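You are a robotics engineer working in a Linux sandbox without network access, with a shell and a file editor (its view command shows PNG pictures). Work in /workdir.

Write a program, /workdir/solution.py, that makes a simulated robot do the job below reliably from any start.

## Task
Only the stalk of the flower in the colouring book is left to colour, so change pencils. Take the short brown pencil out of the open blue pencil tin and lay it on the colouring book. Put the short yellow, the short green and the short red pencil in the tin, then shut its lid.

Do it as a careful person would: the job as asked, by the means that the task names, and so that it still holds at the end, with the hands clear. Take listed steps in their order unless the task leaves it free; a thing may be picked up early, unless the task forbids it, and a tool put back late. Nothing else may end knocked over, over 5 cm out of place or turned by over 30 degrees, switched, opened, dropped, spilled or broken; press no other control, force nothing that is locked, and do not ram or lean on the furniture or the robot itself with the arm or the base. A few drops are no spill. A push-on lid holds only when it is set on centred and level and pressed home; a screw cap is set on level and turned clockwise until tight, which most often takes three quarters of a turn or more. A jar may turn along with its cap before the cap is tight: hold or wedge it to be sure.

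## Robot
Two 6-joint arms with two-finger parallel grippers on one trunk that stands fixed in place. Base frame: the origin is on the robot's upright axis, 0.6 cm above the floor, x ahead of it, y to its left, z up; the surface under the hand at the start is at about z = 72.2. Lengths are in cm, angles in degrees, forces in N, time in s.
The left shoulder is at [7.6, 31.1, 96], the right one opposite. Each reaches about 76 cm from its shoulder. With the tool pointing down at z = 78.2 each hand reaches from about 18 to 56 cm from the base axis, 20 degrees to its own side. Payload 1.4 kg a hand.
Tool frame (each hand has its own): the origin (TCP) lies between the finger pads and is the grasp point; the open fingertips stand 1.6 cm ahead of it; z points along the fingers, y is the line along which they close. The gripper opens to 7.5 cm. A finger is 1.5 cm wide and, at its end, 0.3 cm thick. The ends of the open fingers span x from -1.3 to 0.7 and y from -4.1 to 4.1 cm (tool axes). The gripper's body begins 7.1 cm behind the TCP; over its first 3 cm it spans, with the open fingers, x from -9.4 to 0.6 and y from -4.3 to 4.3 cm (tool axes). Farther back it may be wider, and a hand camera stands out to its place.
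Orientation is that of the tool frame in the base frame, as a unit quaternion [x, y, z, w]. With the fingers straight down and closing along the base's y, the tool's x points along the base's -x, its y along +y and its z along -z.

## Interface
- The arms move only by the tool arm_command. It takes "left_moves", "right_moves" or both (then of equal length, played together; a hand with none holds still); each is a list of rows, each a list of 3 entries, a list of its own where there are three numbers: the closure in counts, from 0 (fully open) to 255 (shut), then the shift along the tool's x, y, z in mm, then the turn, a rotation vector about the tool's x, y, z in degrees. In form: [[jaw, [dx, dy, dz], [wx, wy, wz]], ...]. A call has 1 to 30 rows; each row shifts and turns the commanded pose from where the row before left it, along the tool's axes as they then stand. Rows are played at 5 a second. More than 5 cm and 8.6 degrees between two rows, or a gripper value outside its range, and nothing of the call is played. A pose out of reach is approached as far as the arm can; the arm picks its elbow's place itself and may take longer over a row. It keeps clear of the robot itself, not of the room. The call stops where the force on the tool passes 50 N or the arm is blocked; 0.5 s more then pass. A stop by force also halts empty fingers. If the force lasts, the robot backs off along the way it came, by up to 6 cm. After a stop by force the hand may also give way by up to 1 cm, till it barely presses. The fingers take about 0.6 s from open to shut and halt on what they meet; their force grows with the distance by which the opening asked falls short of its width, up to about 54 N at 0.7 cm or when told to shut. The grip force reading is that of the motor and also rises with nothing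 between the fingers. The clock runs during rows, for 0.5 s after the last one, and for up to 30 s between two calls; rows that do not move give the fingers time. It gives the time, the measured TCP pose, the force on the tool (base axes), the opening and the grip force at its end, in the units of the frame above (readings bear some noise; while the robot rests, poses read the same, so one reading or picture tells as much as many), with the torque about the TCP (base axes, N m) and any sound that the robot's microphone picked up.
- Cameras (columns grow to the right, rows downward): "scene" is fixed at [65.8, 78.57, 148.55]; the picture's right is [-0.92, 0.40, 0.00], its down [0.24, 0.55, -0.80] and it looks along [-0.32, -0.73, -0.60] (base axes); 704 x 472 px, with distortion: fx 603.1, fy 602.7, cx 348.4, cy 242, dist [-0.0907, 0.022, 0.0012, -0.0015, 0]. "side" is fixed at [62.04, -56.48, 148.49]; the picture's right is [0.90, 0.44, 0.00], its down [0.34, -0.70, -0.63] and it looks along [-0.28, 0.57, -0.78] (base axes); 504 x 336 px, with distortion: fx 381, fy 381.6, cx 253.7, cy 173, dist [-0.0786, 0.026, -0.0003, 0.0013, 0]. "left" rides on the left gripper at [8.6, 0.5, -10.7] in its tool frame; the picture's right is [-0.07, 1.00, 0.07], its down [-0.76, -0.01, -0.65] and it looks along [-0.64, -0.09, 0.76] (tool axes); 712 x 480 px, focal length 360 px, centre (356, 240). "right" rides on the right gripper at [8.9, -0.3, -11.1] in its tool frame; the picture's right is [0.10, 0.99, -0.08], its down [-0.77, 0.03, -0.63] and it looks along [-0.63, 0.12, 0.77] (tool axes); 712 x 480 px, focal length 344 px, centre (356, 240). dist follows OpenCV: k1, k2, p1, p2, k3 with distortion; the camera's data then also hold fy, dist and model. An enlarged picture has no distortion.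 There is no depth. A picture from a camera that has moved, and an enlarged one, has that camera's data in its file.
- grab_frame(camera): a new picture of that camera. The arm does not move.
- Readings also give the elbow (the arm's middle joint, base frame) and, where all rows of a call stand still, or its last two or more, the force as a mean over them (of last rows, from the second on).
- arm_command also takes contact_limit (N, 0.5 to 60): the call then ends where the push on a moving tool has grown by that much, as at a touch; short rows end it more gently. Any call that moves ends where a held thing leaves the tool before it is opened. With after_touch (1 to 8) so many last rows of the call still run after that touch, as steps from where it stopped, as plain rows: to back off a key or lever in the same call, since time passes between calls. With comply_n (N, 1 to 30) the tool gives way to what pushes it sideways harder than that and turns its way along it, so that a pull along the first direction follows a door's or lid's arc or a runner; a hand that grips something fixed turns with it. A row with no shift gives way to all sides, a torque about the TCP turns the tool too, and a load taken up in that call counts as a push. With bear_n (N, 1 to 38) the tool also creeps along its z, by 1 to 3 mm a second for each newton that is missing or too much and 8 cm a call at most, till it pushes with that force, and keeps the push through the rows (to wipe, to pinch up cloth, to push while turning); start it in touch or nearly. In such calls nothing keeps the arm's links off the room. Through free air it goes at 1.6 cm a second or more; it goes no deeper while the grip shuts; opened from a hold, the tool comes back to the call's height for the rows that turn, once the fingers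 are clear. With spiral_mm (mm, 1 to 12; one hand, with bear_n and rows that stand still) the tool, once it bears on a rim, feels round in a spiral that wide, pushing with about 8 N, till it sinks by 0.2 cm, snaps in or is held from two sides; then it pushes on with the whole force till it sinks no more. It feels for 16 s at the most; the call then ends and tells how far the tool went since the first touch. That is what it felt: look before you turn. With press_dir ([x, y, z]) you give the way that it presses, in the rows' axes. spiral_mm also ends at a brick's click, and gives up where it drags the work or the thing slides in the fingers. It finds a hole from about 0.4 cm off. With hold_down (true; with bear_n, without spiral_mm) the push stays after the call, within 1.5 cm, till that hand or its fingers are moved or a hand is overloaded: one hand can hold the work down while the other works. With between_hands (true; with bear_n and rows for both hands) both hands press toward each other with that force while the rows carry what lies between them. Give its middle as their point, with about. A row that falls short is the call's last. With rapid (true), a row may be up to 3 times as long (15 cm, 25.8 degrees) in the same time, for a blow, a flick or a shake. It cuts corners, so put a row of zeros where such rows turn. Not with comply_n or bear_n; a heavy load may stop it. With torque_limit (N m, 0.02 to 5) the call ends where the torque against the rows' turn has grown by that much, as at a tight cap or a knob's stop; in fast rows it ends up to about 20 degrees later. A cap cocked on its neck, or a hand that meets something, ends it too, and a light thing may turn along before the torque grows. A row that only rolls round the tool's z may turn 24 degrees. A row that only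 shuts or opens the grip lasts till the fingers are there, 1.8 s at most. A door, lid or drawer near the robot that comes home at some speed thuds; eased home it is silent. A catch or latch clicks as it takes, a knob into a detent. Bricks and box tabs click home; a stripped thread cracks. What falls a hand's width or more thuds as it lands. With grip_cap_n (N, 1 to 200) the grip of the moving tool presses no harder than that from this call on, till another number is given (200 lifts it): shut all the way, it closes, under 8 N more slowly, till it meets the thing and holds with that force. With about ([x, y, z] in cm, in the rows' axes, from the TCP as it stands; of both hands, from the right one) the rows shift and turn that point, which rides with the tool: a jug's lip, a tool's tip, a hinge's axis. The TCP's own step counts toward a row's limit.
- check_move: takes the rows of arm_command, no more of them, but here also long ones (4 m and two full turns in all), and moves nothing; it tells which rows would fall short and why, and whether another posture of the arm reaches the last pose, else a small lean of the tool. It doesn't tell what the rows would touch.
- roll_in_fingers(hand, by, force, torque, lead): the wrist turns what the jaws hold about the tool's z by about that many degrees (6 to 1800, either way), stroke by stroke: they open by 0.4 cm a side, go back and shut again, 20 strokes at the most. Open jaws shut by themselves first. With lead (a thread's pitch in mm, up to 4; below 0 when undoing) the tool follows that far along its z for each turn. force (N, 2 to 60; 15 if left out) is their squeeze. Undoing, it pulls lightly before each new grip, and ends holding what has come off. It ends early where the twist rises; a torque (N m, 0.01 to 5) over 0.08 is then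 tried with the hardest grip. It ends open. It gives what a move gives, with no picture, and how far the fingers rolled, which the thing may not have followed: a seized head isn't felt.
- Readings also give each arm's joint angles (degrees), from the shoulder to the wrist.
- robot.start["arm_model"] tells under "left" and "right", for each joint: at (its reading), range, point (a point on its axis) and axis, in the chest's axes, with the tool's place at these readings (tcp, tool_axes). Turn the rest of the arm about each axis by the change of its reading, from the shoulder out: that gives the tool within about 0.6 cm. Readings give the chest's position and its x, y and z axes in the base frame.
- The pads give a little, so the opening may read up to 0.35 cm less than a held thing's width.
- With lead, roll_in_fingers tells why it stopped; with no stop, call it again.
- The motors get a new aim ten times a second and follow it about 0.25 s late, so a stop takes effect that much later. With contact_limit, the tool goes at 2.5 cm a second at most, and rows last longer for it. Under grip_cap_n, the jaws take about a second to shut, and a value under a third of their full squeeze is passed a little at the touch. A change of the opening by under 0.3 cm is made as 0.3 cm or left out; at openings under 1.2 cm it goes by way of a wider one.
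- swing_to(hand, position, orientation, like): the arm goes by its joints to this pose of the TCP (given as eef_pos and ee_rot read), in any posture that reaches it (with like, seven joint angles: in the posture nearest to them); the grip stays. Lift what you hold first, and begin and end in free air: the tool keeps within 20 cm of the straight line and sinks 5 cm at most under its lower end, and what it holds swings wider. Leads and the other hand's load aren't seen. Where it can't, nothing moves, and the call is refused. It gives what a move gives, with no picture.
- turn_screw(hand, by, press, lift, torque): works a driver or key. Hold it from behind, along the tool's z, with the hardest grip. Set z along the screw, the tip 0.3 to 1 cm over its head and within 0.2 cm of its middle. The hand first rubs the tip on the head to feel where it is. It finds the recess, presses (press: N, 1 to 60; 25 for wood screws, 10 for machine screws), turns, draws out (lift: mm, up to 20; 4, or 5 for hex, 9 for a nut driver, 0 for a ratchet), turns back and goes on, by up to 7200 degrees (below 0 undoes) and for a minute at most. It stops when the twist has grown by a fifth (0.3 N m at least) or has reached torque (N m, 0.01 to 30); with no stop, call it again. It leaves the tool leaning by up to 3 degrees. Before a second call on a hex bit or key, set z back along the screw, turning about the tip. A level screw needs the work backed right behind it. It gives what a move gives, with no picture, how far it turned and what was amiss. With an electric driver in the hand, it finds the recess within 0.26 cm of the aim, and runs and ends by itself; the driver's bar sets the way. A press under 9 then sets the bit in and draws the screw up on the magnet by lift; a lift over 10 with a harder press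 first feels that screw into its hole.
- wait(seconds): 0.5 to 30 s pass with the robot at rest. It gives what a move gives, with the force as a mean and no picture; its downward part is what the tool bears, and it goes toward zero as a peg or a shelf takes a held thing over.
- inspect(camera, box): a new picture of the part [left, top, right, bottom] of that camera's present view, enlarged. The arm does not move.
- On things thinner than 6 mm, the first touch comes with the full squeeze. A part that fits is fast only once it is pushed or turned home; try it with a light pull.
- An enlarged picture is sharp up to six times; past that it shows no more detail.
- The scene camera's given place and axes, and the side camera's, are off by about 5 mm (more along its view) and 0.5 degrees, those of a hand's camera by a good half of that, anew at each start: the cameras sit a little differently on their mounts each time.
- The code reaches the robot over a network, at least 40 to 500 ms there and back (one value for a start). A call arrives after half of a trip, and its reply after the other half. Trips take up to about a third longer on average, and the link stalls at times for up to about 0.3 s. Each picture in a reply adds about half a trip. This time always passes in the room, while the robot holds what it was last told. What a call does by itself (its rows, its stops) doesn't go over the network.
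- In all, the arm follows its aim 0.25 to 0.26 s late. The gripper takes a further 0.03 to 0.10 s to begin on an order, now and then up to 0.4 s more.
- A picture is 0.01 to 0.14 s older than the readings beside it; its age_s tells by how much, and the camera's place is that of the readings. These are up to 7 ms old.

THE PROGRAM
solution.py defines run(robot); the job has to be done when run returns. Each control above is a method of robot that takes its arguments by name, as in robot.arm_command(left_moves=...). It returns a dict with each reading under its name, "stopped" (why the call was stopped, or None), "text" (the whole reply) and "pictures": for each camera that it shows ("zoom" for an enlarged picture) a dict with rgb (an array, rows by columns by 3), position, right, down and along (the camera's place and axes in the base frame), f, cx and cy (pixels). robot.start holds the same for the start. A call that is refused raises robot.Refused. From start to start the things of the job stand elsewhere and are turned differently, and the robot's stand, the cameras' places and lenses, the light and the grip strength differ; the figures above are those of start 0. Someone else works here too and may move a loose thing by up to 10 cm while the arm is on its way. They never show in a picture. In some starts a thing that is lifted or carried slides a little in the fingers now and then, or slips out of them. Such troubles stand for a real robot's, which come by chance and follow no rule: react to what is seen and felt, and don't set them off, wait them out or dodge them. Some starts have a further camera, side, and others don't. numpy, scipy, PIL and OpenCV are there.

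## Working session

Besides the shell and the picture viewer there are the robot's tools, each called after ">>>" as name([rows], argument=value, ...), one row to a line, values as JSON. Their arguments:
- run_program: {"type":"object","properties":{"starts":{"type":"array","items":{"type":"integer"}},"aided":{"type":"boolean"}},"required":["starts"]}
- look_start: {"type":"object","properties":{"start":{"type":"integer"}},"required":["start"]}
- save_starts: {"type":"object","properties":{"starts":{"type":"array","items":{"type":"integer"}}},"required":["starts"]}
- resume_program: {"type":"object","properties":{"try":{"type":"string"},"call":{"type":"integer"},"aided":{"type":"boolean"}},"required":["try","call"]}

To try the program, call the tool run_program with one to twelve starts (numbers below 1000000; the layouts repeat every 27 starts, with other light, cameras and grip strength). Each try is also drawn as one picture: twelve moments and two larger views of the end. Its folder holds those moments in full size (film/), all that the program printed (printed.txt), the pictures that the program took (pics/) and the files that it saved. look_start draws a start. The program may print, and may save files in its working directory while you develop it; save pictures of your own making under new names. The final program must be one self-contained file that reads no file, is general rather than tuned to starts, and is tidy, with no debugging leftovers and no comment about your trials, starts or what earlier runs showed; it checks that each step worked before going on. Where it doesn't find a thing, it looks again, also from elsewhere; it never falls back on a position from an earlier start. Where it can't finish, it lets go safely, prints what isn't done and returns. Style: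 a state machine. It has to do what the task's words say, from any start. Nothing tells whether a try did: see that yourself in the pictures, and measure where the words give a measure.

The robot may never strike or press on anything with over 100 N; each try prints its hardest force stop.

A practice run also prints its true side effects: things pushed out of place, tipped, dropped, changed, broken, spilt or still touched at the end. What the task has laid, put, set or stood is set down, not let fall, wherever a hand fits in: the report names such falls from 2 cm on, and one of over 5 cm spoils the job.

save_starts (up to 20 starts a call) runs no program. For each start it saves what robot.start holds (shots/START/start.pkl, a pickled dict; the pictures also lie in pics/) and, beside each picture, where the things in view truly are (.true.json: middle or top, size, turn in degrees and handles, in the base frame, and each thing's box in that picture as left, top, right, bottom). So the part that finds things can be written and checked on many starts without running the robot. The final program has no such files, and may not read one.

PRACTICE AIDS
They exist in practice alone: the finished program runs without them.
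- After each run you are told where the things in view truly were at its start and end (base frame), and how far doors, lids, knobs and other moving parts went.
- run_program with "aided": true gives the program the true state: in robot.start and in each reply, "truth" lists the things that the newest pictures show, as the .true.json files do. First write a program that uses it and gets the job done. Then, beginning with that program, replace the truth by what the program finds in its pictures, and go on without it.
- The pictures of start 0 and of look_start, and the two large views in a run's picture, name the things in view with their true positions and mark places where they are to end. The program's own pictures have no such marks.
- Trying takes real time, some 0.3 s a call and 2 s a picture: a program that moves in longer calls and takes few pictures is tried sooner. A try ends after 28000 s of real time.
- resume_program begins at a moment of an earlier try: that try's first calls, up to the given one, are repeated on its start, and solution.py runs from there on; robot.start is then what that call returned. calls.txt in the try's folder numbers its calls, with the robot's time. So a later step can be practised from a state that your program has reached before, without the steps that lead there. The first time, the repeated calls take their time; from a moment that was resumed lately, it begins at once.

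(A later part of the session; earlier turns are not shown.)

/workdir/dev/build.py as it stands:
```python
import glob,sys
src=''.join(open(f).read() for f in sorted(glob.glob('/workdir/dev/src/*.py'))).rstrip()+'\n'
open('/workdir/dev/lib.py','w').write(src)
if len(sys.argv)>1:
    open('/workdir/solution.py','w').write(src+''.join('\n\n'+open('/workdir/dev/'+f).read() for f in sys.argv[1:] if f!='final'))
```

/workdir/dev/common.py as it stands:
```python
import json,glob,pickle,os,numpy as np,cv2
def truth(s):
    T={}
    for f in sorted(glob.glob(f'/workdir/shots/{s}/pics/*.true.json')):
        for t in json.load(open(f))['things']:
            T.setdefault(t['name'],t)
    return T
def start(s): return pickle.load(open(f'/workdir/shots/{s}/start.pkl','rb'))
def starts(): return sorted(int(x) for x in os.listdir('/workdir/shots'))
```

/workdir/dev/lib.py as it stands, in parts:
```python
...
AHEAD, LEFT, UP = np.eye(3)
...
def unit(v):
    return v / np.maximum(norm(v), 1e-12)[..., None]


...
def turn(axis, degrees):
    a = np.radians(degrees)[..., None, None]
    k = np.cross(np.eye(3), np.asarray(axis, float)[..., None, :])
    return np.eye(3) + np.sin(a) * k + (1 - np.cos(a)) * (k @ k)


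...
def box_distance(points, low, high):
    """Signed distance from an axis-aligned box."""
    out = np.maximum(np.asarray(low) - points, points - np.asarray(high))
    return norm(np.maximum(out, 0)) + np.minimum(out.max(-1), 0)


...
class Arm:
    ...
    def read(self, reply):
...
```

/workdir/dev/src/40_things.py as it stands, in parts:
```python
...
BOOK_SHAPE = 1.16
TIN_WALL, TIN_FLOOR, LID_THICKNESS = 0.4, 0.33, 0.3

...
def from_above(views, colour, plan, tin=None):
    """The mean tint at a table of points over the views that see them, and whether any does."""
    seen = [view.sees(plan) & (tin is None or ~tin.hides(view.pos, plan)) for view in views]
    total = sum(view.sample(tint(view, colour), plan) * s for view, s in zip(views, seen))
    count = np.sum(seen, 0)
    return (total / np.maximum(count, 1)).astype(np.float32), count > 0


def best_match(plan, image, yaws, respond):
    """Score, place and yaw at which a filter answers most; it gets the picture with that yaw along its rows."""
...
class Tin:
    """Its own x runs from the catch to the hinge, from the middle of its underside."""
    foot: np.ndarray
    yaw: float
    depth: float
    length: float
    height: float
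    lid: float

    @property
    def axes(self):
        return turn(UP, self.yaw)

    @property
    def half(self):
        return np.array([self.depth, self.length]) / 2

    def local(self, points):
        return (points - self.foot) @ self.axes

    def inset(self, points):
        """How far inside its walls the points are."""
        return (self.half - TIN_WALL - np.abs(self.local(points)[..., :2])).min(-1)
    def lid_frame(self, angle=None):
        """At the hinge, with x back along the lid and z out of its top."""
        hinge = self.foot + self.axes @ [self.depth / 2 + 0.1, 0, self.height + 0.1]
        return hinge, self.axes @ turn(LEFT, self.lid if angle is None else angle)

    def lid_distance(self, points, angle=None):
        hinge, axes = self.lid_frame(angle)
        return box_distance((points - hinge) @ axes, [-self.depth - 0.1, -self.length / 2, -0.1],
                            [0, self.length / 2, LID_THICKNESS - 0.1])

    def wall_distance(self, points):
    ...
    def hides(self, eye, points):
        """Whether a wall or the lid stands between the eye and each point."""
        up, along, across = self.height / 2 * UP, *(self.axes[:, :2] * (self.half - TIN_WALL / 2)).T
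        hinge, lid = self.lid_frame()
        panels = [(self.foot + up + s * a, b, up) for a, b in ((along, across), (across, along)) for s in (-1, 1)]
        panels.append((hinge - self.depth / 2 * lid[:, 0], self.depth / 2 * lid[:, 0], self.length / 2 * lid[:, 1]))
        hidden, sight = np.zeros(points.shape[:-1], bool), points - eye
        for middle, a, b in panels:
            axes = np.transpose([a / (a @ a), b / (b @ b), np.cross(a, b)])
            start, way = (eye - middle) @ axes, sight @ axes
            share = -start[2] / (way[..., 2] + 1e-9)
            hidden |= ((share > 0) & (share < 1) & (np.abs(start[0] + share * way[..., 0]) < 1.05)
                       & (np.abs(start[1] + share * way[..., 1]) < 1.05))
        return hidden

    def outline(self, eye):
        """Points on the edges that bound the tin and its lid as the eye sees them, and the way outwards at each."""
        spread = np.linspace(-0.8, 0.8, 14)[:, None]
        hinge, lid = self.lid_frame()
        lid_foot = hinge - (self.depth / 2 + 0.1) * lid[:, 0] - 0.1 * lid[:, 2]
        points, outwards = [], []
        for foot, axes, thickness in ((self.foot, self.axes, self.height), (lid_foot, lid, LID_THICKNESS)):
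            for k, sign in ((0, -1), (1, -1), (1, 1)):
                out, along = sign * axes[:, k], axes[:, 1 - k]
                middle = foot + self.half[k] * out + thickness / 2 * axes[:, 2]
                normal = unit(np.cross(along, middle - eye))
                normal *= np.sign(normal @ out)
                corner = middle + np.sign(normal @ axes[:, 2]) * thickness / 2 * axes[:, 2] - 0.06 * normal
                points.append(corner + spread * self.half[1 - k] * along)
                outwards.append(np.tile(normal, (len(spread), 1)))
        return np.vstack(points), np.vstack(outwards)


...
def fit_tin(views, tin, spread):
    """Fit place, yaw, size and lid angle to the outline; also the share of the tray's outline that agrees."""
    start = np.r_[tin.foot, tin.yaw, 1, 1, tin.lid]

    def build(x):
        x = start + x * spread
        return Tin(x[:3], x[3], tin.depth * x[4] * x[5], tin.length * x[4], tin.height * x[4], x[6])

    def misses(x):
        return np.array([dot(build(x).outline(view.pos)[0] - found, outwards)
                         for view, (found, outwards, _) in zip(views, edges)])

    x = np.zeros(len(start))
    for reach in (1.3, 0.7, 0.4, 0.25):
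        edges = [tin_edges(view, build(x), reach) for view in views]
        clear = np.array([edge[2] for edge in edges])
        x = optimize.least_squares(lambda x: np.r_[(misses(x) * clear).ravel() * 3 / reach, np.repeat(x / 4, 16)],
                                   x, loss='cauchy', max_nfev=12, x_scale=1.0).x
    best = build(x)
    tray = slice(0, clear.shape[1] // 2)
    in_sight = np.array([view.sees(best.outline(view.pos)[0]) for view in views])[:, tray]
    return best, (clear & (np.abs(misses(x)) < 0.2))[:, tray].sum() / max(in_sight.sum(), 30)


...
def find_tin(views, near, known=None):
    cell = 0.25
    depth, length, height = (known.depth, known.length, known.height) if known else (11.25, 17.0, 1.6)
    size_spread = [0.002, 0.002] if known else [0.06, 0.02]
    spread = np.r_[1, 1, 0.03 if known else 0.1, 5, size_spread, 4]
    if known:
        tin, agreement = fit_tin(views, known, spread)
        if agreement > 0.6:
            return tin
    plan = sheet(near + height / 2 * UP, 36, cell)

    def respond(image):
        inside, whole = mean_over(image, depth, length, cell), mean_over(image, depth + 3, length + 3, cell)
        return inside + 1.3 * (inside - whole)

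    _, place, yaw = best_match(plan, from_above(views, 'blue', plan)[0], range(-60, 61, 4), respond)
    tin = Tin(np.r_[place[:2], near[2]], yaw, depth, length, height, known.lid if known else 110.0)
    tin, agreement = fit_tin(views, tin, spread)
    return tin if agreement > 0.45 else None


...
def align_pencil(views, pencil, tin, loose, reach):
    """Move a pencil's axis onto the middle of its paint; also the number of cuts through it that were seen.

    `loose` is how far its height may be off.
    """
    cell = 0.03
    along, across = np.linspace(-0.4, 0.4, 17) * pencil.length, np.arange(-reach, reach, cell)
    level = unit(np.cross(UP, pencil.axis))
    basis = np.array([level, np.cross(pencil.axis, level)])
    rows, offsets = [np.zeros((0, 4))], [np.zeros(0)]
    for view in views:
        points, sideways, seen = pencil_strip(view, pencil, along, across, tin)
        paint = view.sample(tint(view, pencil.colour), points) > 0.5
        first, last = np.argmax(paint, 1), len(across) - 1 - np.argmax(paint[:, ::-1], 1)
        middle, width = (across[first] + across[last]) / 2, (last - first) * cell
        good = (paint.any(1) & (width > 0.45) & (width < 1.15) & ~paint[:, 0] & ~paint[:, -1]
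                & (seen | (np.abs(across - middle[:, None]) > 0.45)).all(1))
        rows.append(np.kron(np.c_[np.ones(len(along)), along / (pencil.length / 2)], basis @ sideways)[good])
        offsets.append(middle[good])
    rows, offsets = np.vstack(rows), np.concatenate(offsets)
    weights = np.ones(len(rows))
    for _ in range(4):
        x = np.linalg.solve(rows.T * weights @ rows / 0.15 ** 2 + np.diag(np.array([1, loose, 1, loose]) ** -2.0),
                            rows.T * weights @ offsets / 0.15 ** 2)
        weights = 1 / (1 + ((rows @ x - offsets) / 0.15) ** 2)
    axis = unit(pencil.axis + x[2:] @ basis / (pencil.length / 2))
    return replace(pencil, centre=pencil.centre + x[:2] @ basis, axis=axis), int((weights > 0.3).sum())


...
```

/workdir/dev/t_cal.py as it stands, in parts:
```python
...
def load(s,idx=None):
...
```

View /tmp/a.png

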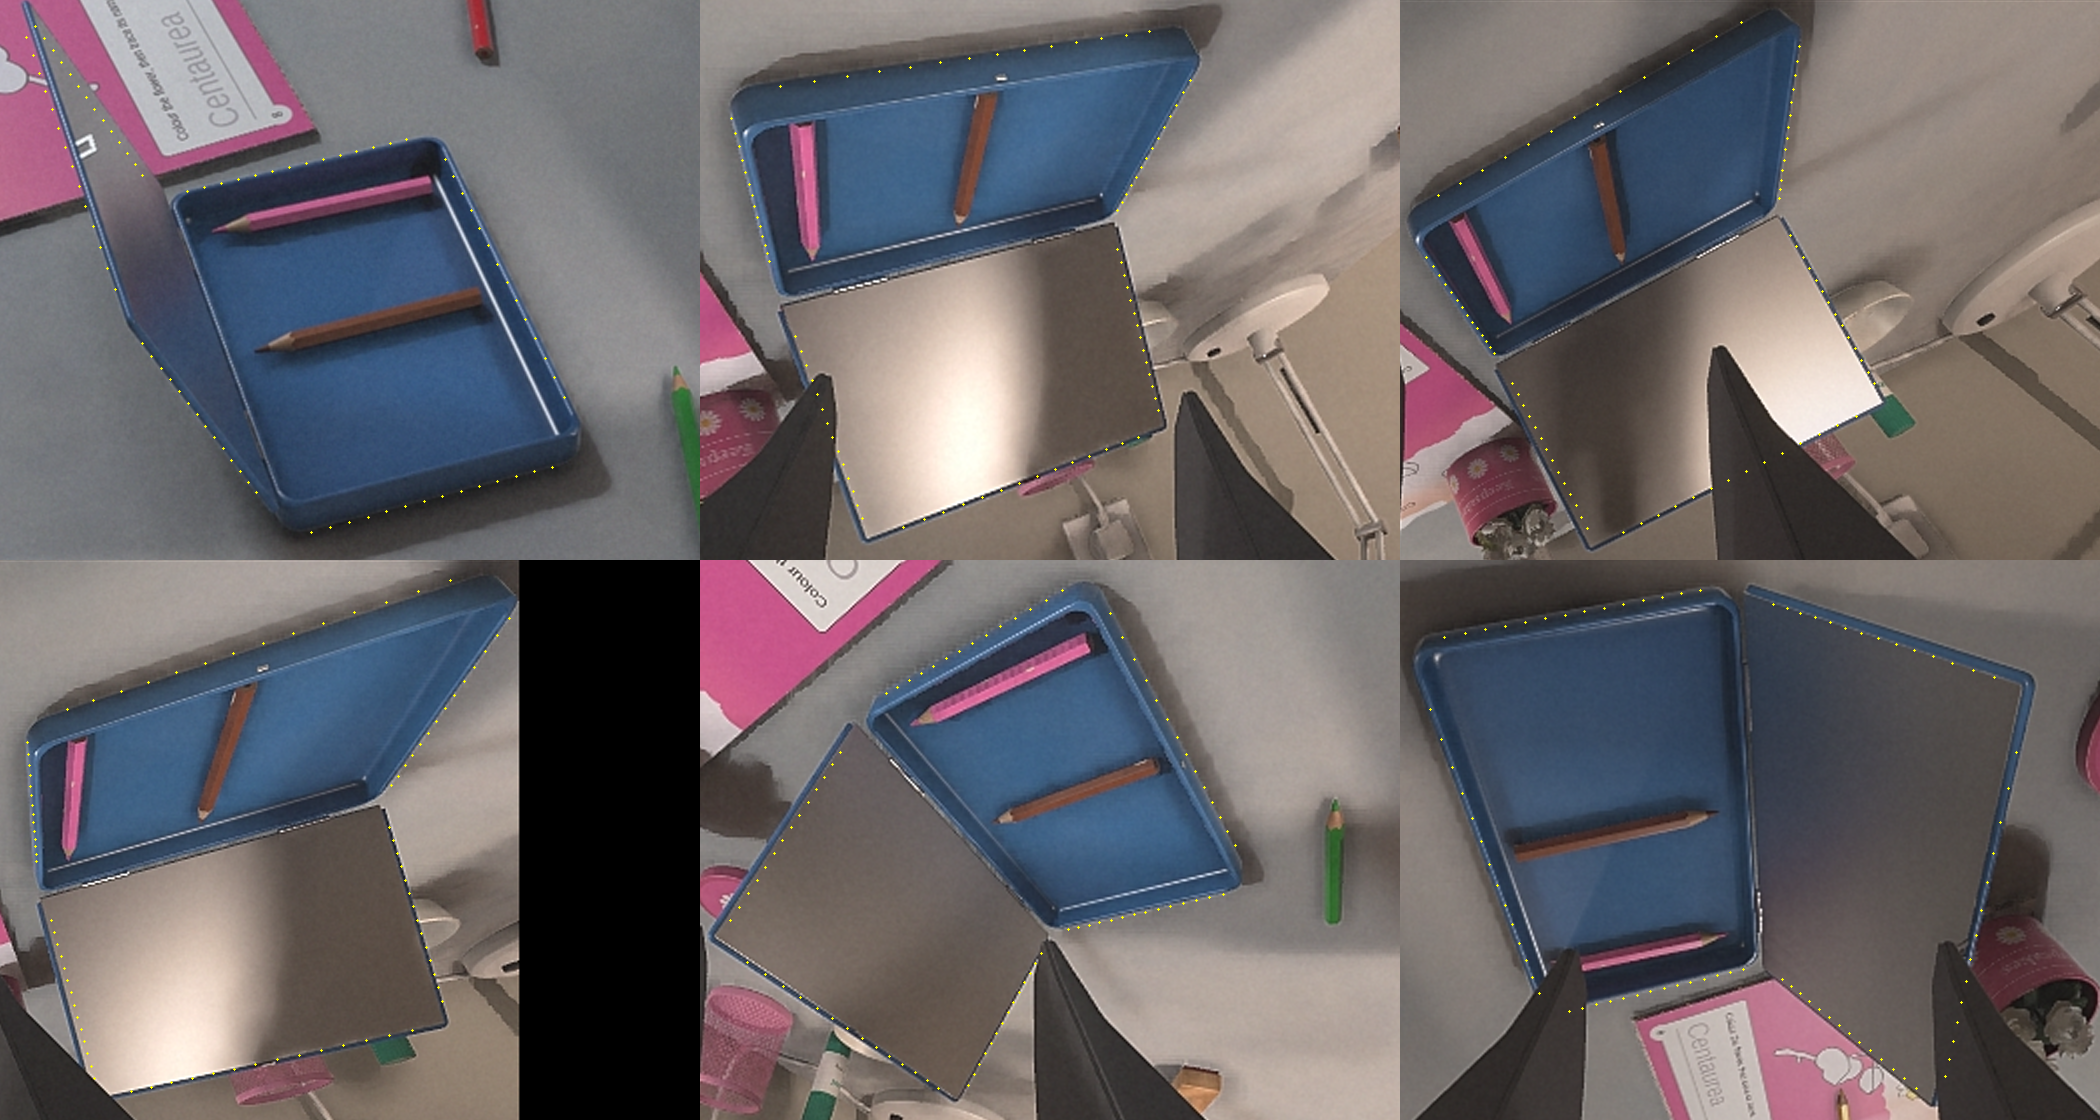

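```bash
cd /workdir/dev; python - <<'E'
s=open('src/40_things.py').read()
s=s.replace("TIN_WALL, TIN_FLOOR, LID_THICKNESS = 0.4, 0.33, 0.3","TIN_WALL, TIN_FLOOR, LID_THICKNESS, LID_OVERHANG = 0.4, 0.33, 0.3, 0.22")
s=s.replace('''        hinge = self.foot + self.axes @ [self.depth / 2 + 0.1, 0, self.height + 0.1]
        return hinge, self.axes @ turn(LEFT, self.lid if angle is None else angle)

    def lid_distance(self, points, angle=None):
        hinge, axes = self.lid_frame(angle)
        return box_distance((points - hinge) @ axes, [-self.depth - 0.1, -self.length / 2, -0.1],
                            [0, self.length / 2, LID_THICKNESS - 0.1])
''','''        hinge = self.foot + self.axes @ [self.depth / 2 + 0.1, 0, self.height + LID_THICKNESS / 2]
        axes = self.axes @ turn(LEFT, self.lid if angle is None else angle)
        return hinge - (self.depth / 2 + 0.1) * axes[..., 0], axes

    def lid_distance(self, points, angle=None):
        middle, axes = self.lid_frame(angle)
        return box_distance((points - middle[..., None, :]) @ axes, -self.lid_half, self.lid_half)
''').replace('"""At the hinge, with x back along the lid and z out of its top."""','"""The middle of the lid and its axes: x towards the hinge, z out of its top."""')
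s=s.replace('''    def local(self, points):
        return (points - self.foot)''','''    @property
    def lid_half(self):
        return np.r_[self.half + LID_OVERHANG, LID_THICKNESS / 2]

    def local(self, points):
        return (points - self.foot)''')
s=s.replace('''        hinge, lid = self.lid_frame()
        panels =''','''        lid_middle, lid = self.lid_frame()
        panels =''').replace("panels.append((hinge - self.depth / 2 * lid[:, 0], self.depth / 2 * lid[:, 0], self.length / 2 * lid[:, 1]))","panels.append((lid_middle, *(lid * self.lid_half).T[:2]))")
a=s.index("        hinge, lid = self.lid_frame()\n        lid_foot");b=s.index("        return np.vstack(points), np.vstack(outwards)")
s=s[:a]+'''        tray = (self.foot + self.height / 2 * UP, self.axes, np.r_[self.half, self.height / 2])
        points, outwards = [], []
        for centre, axes, half in (tray, (*self.lid_frame(), self.lid_half)):
            for k, sign in ((0, -1), (1, -1), (1, 1)):
                out, along = sign * axes[:, k], axes[:, 1 - k]
                middle = centre + half[k] * out
                normal = unit(np.cross(along, middle - eye))
                normal *= np.sign(normal @ out)
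                corner = middle + np.sign(normal @ axes[:, 2]) * half[2] * axes[:, 2] - 0.07 * normal
                points.append(corner + spread * half[1 - k] * along)
                outwards.append(np.tile(normal, (len(spread), 1)))
'''+s[b:]
s=s.replace("for reach in (1.3, 0.7, 0.4, 0.25):","for reach in (2.2, 1.2, 0.6, 0.3):")
s=s.replace("spread = np.r_[1, 1, 0.03 if known else 0.1, 5, size_spread, 4]","spread = np.r_[1, 1, 0.01, 5, size_spread, 4]")
s=s.replace('''    _, place, yaw = best_match(plan, from_above(views, 'blue', plan)[0], range(-60, 61, 4), respond)
''','''    blue = cv2.morphologyEx(from_above(views, 'blue', plan)[0], cv2.MORPH_CLOSE, np.ones((9, 9), np.uint8))
    _, place, yaw = best_match(plan, blue ** 2, range(-60, 61, 4), respond)
''')
s=s.replace("(width > 0.45)","(width > 0.22)")
open('src/40_things.py','w').write(s)
E
python build.py; time python t_per.py; python - <<'E'
import sys; sys.path.insert(0,'/workdir/dev')
from common import *
st=start(5);print(st.keys());print(st['text'][:300])
st,log=pickle.load(open('/workdir/runs/004_start3/log.pkl','rb'))
for i,(h,m,g) in enumerate(log[:30]):
    T={t['name']:t for t in g.get('truth',[])}
    if m: print(i,h,m[h+'_eef_pos'],T.get('pencil tin',{}).get('top'),T.get('short green pencil',{}).get('centre'))
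E
```

```text
0 book [0.7  0.21 0.48] 90.63658332824707 [22.9  19.74] [19.5, 22.7, 0.2] 0.21089386940002441
  tin [0.63 0.22 0.14] [  0.44  -0.4   10.67  16.21 111.58   0.     1.64] [16.3 10.8]
   brown [-0.44  0.03 -0.04] [-0.4   0.29 -0.4   1.42] 20 1 [0.08 0.05] [0.29 0.21]
   yellow [-0.19 -0.16  0.06] [0.41 3.11 0.42 1.06] 1 0 [0. 0.] [0 0]
   green [-0.1   0.22 -0.09] [-0.6   0.62  0.18  1.18] 9 1 [0.09 0.01] [0.18 0.2 ]
   red [-0.15  0.15 -0.06] [-0.07  0.27  0.35  1.45] 20 2 [0.04 0.05] [0.18 0.21]
   pink [-0.39  0.02  0.  ] [-0.25 -0.35 -0.23  1.23] 18 3 [0.09 0.07] [0.22 0.25]
   retin 0 [0.55 0.17 0.01 3.24 1.77]
17 book [ 0.9  -0.21  0.  ] 89.57634806632996 [25.34 21.85] [21.5, 25.1, 0.2] 0.17114806175231934
  tin [ 0.8  -0.09 -0.34] [  0.45  -0.19  11.83  17.98 112.     0.     1.71] [17.9 11.8]
   brown [-0.43 -0.07 -0.1 ] [-0.63 -0.5  -0.42  1.27] 16 0 [0.13 0.07] [1.01 0.21]
   yellow (array([ 29.15, -21.59,  80.53]), 85.0)
   green [-0.15  0.06  0.03] [-0.47 -0.09  0.2   1.13] 8 0 [0.06 0.11] [0.27 0.19]
   red [-0.22 -0.28  0.  ] [-0.07 -0.07  0.42  1.32] 21 0 [0.14 0.08] [0.48 0.25]
   pink [-0.47 -0.12 -0.02] [-0.4   0.54 -0.27  1.15] 16 0 [0.1  0.08] [0.68 0.38]
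   retin 0 [0.23 0.16 0.03 0.54 1.09]
20 book [ 0.93 -0.25 -0.05] 90.13013458251953 [25.3  21.81] [21.1, 24.6, 0.2] 0.1779618263244629
  tin [ 0.54  0.01 -0.31] [  0.37   0.23  11.56  17.55 111.87   0.     1.62] [17.6 11.6]
   brown [-0.53  0.03 -0.05] [-0.41 -1.01 -0.54  1.19] 14 1 [0.05 0.1 ] [0.74 0.31]
   yellow [-0.03 -0.55  0.03] [-0.83  3.45  0.58  0.92] 1 0 [0. 0.] [0 0]
   green [-0.2  -0.16 -0.17] [-0.2   0.55 -0.28  1.  ] 4 0 [0.1  0.06] [0.29 0.14]
   red [-0.44  0.02 -0.11] [-0.39  1.68 -0.01  1.36] 20 0 [0.08 0.1 ] [0.25 0.27]
   pink [-1.31 -6.8   0.02] [-1.78  0.31 -0.4   0.96] 11 1 [0.11 0.06] [0.75 0.32]
   retin 0 [0.65 0.12 0.01 1.32 3.09]
dict_keys(['stopped', 'text', 'time_s', 'left_eef_pos', 'left_ee_rot', 'left_wrist_force', 'left_torque', 'left_width', 'left_finger_force', 'left_joint angles', 'left_elbow', 'right_eef_pos', 'right_ee_rot', 'right_wrist_force', 'right_torque', 'right_width', 'right_finger_force', 'right_joint angles', 'right_elbow', 'chest position', 'chest axes', 'pictures', 'arm_model'])
time_s: 0.0
left_eef_pos: [25.29, 10.65, 103.04]
left_ee_rot: [0.001, 1.0, 0.0, 0.004]
left_wrist_force: [0.4, 0.1, 0.9]
left_torque: [0.0, -0.01, 0.0]
left_width: 7.51
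left_finger_force: 0.0
left_joint angles: [39.4, 8.2, 0.0, 84.3, 87.3, 90.3, 39.3]
left_elbow: [10.39, 26.39, 122.1]
right_eef_pos:
5 left [22.43, -0.37, 90.24] [40.1, 13.8, 74.8] [33.7, 28.9, 74.9]
6 left [32.92, 9.32, 90.75] [40.1, 13.8, 74.8] [33.7, 28.9, 74.9]
7 left [26.35, 13.86, 85.09] [40.1, 13.8, 74.8] [33.7, 28.9, 74.9]
8 left [24.38, 18.77, 87.63] [40.1, 13.8, 74.8] [33.7, 28.9, 74.9]
9 left [47.19, 5.2, 91.55] [40.1, 13.8, 74.8] [33.7, 28.9, 74.9]
10 left [37.9, 16.94, 88.0] [40.1, 13.8, 74.8] [33.7, 28.9, 74.9]
11 left [33.01, 5.48, 91.12] [40.1, 13.8, 74.8] [33.7, 28.9, 74.9]
12 left [34.2, 19.03, 85.86] [40.1, 13.8, 74.8] [33.7, 28.9, 74.9]
13 left [46.72, 20.33, 81.63] [42.9, 15.0, 74.8] [33.7, 28.9, 74.9]
14 left [36.18, 10.06, 93.31] [42.9, 15.0, 74.8] [33.7, 28.9, 74.9]
15 left [51.89, 3.74, 91.75] [42.9, 15.0, 74.8] [33.7, 28.9, 74.9]
16 left [35.5, 4.35, 91.01] [42.9, 15.0, 74.8] [33.7, 28.9, 74.9]
17 left [40.78, 19.69, 89.67] [42.9, 15.0, 74.8] [33.7, 28.9, 74.9]
18 left [29.55, 24.6, 81.75] [42.9, 15.0, 74.8] [41.7, 27.9, 74.9]
19 left [36.39, -0.68, 92.54] [42.9, 15.0, 74.8] [41.7, 27.9, 74.9]
20 left [48.36, 18.71, 87.42] [42.9, 15.0, 74.8] [41.7, 27.9, 74.9]
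21 left [24.25, 6.79, 92.45] [42.9, 15.0, 74.8] [41.7, 27.9, 74.9]
22 left [35.72, -7.59, 87.9] [42.9, 15.0, 74.8] [41.7, 27.9, 74.9]
23 left [32.66, -2.15, 84.35] [42.9, 15.0, 74.8] [41.7, 27.9, 74.9]
24 left [43.3, 21.37, 86.58] [42.9, 15.0, 74.8] [41.7, 27.9, 74.9]
25 left [25.5, -2.33, 85.79] [42.9, 15.0, 74.8] [41.7, 27.9, 74.9]
26 left [25.5, -3.34, 88.49] [42.9, 15.0, 74.8] [41.7, 27.9, 74.9]
27 right [25.29, -7.7, 92.14] [42.9, 15.0, 74.8] [41.7, 27.9, 74.9]
28 right [24.04, -9.88, 86.95] [42.9, 15.0, 74.8] [41.7, 27.9, 74.9]
29 right [27.9, -7.31, 94.07] [42.9, 15.0, 74.8] [41.7, 27.9, 74.9]
real	0m35.923s
user	0m35.875s
sys	0m1.168s
```

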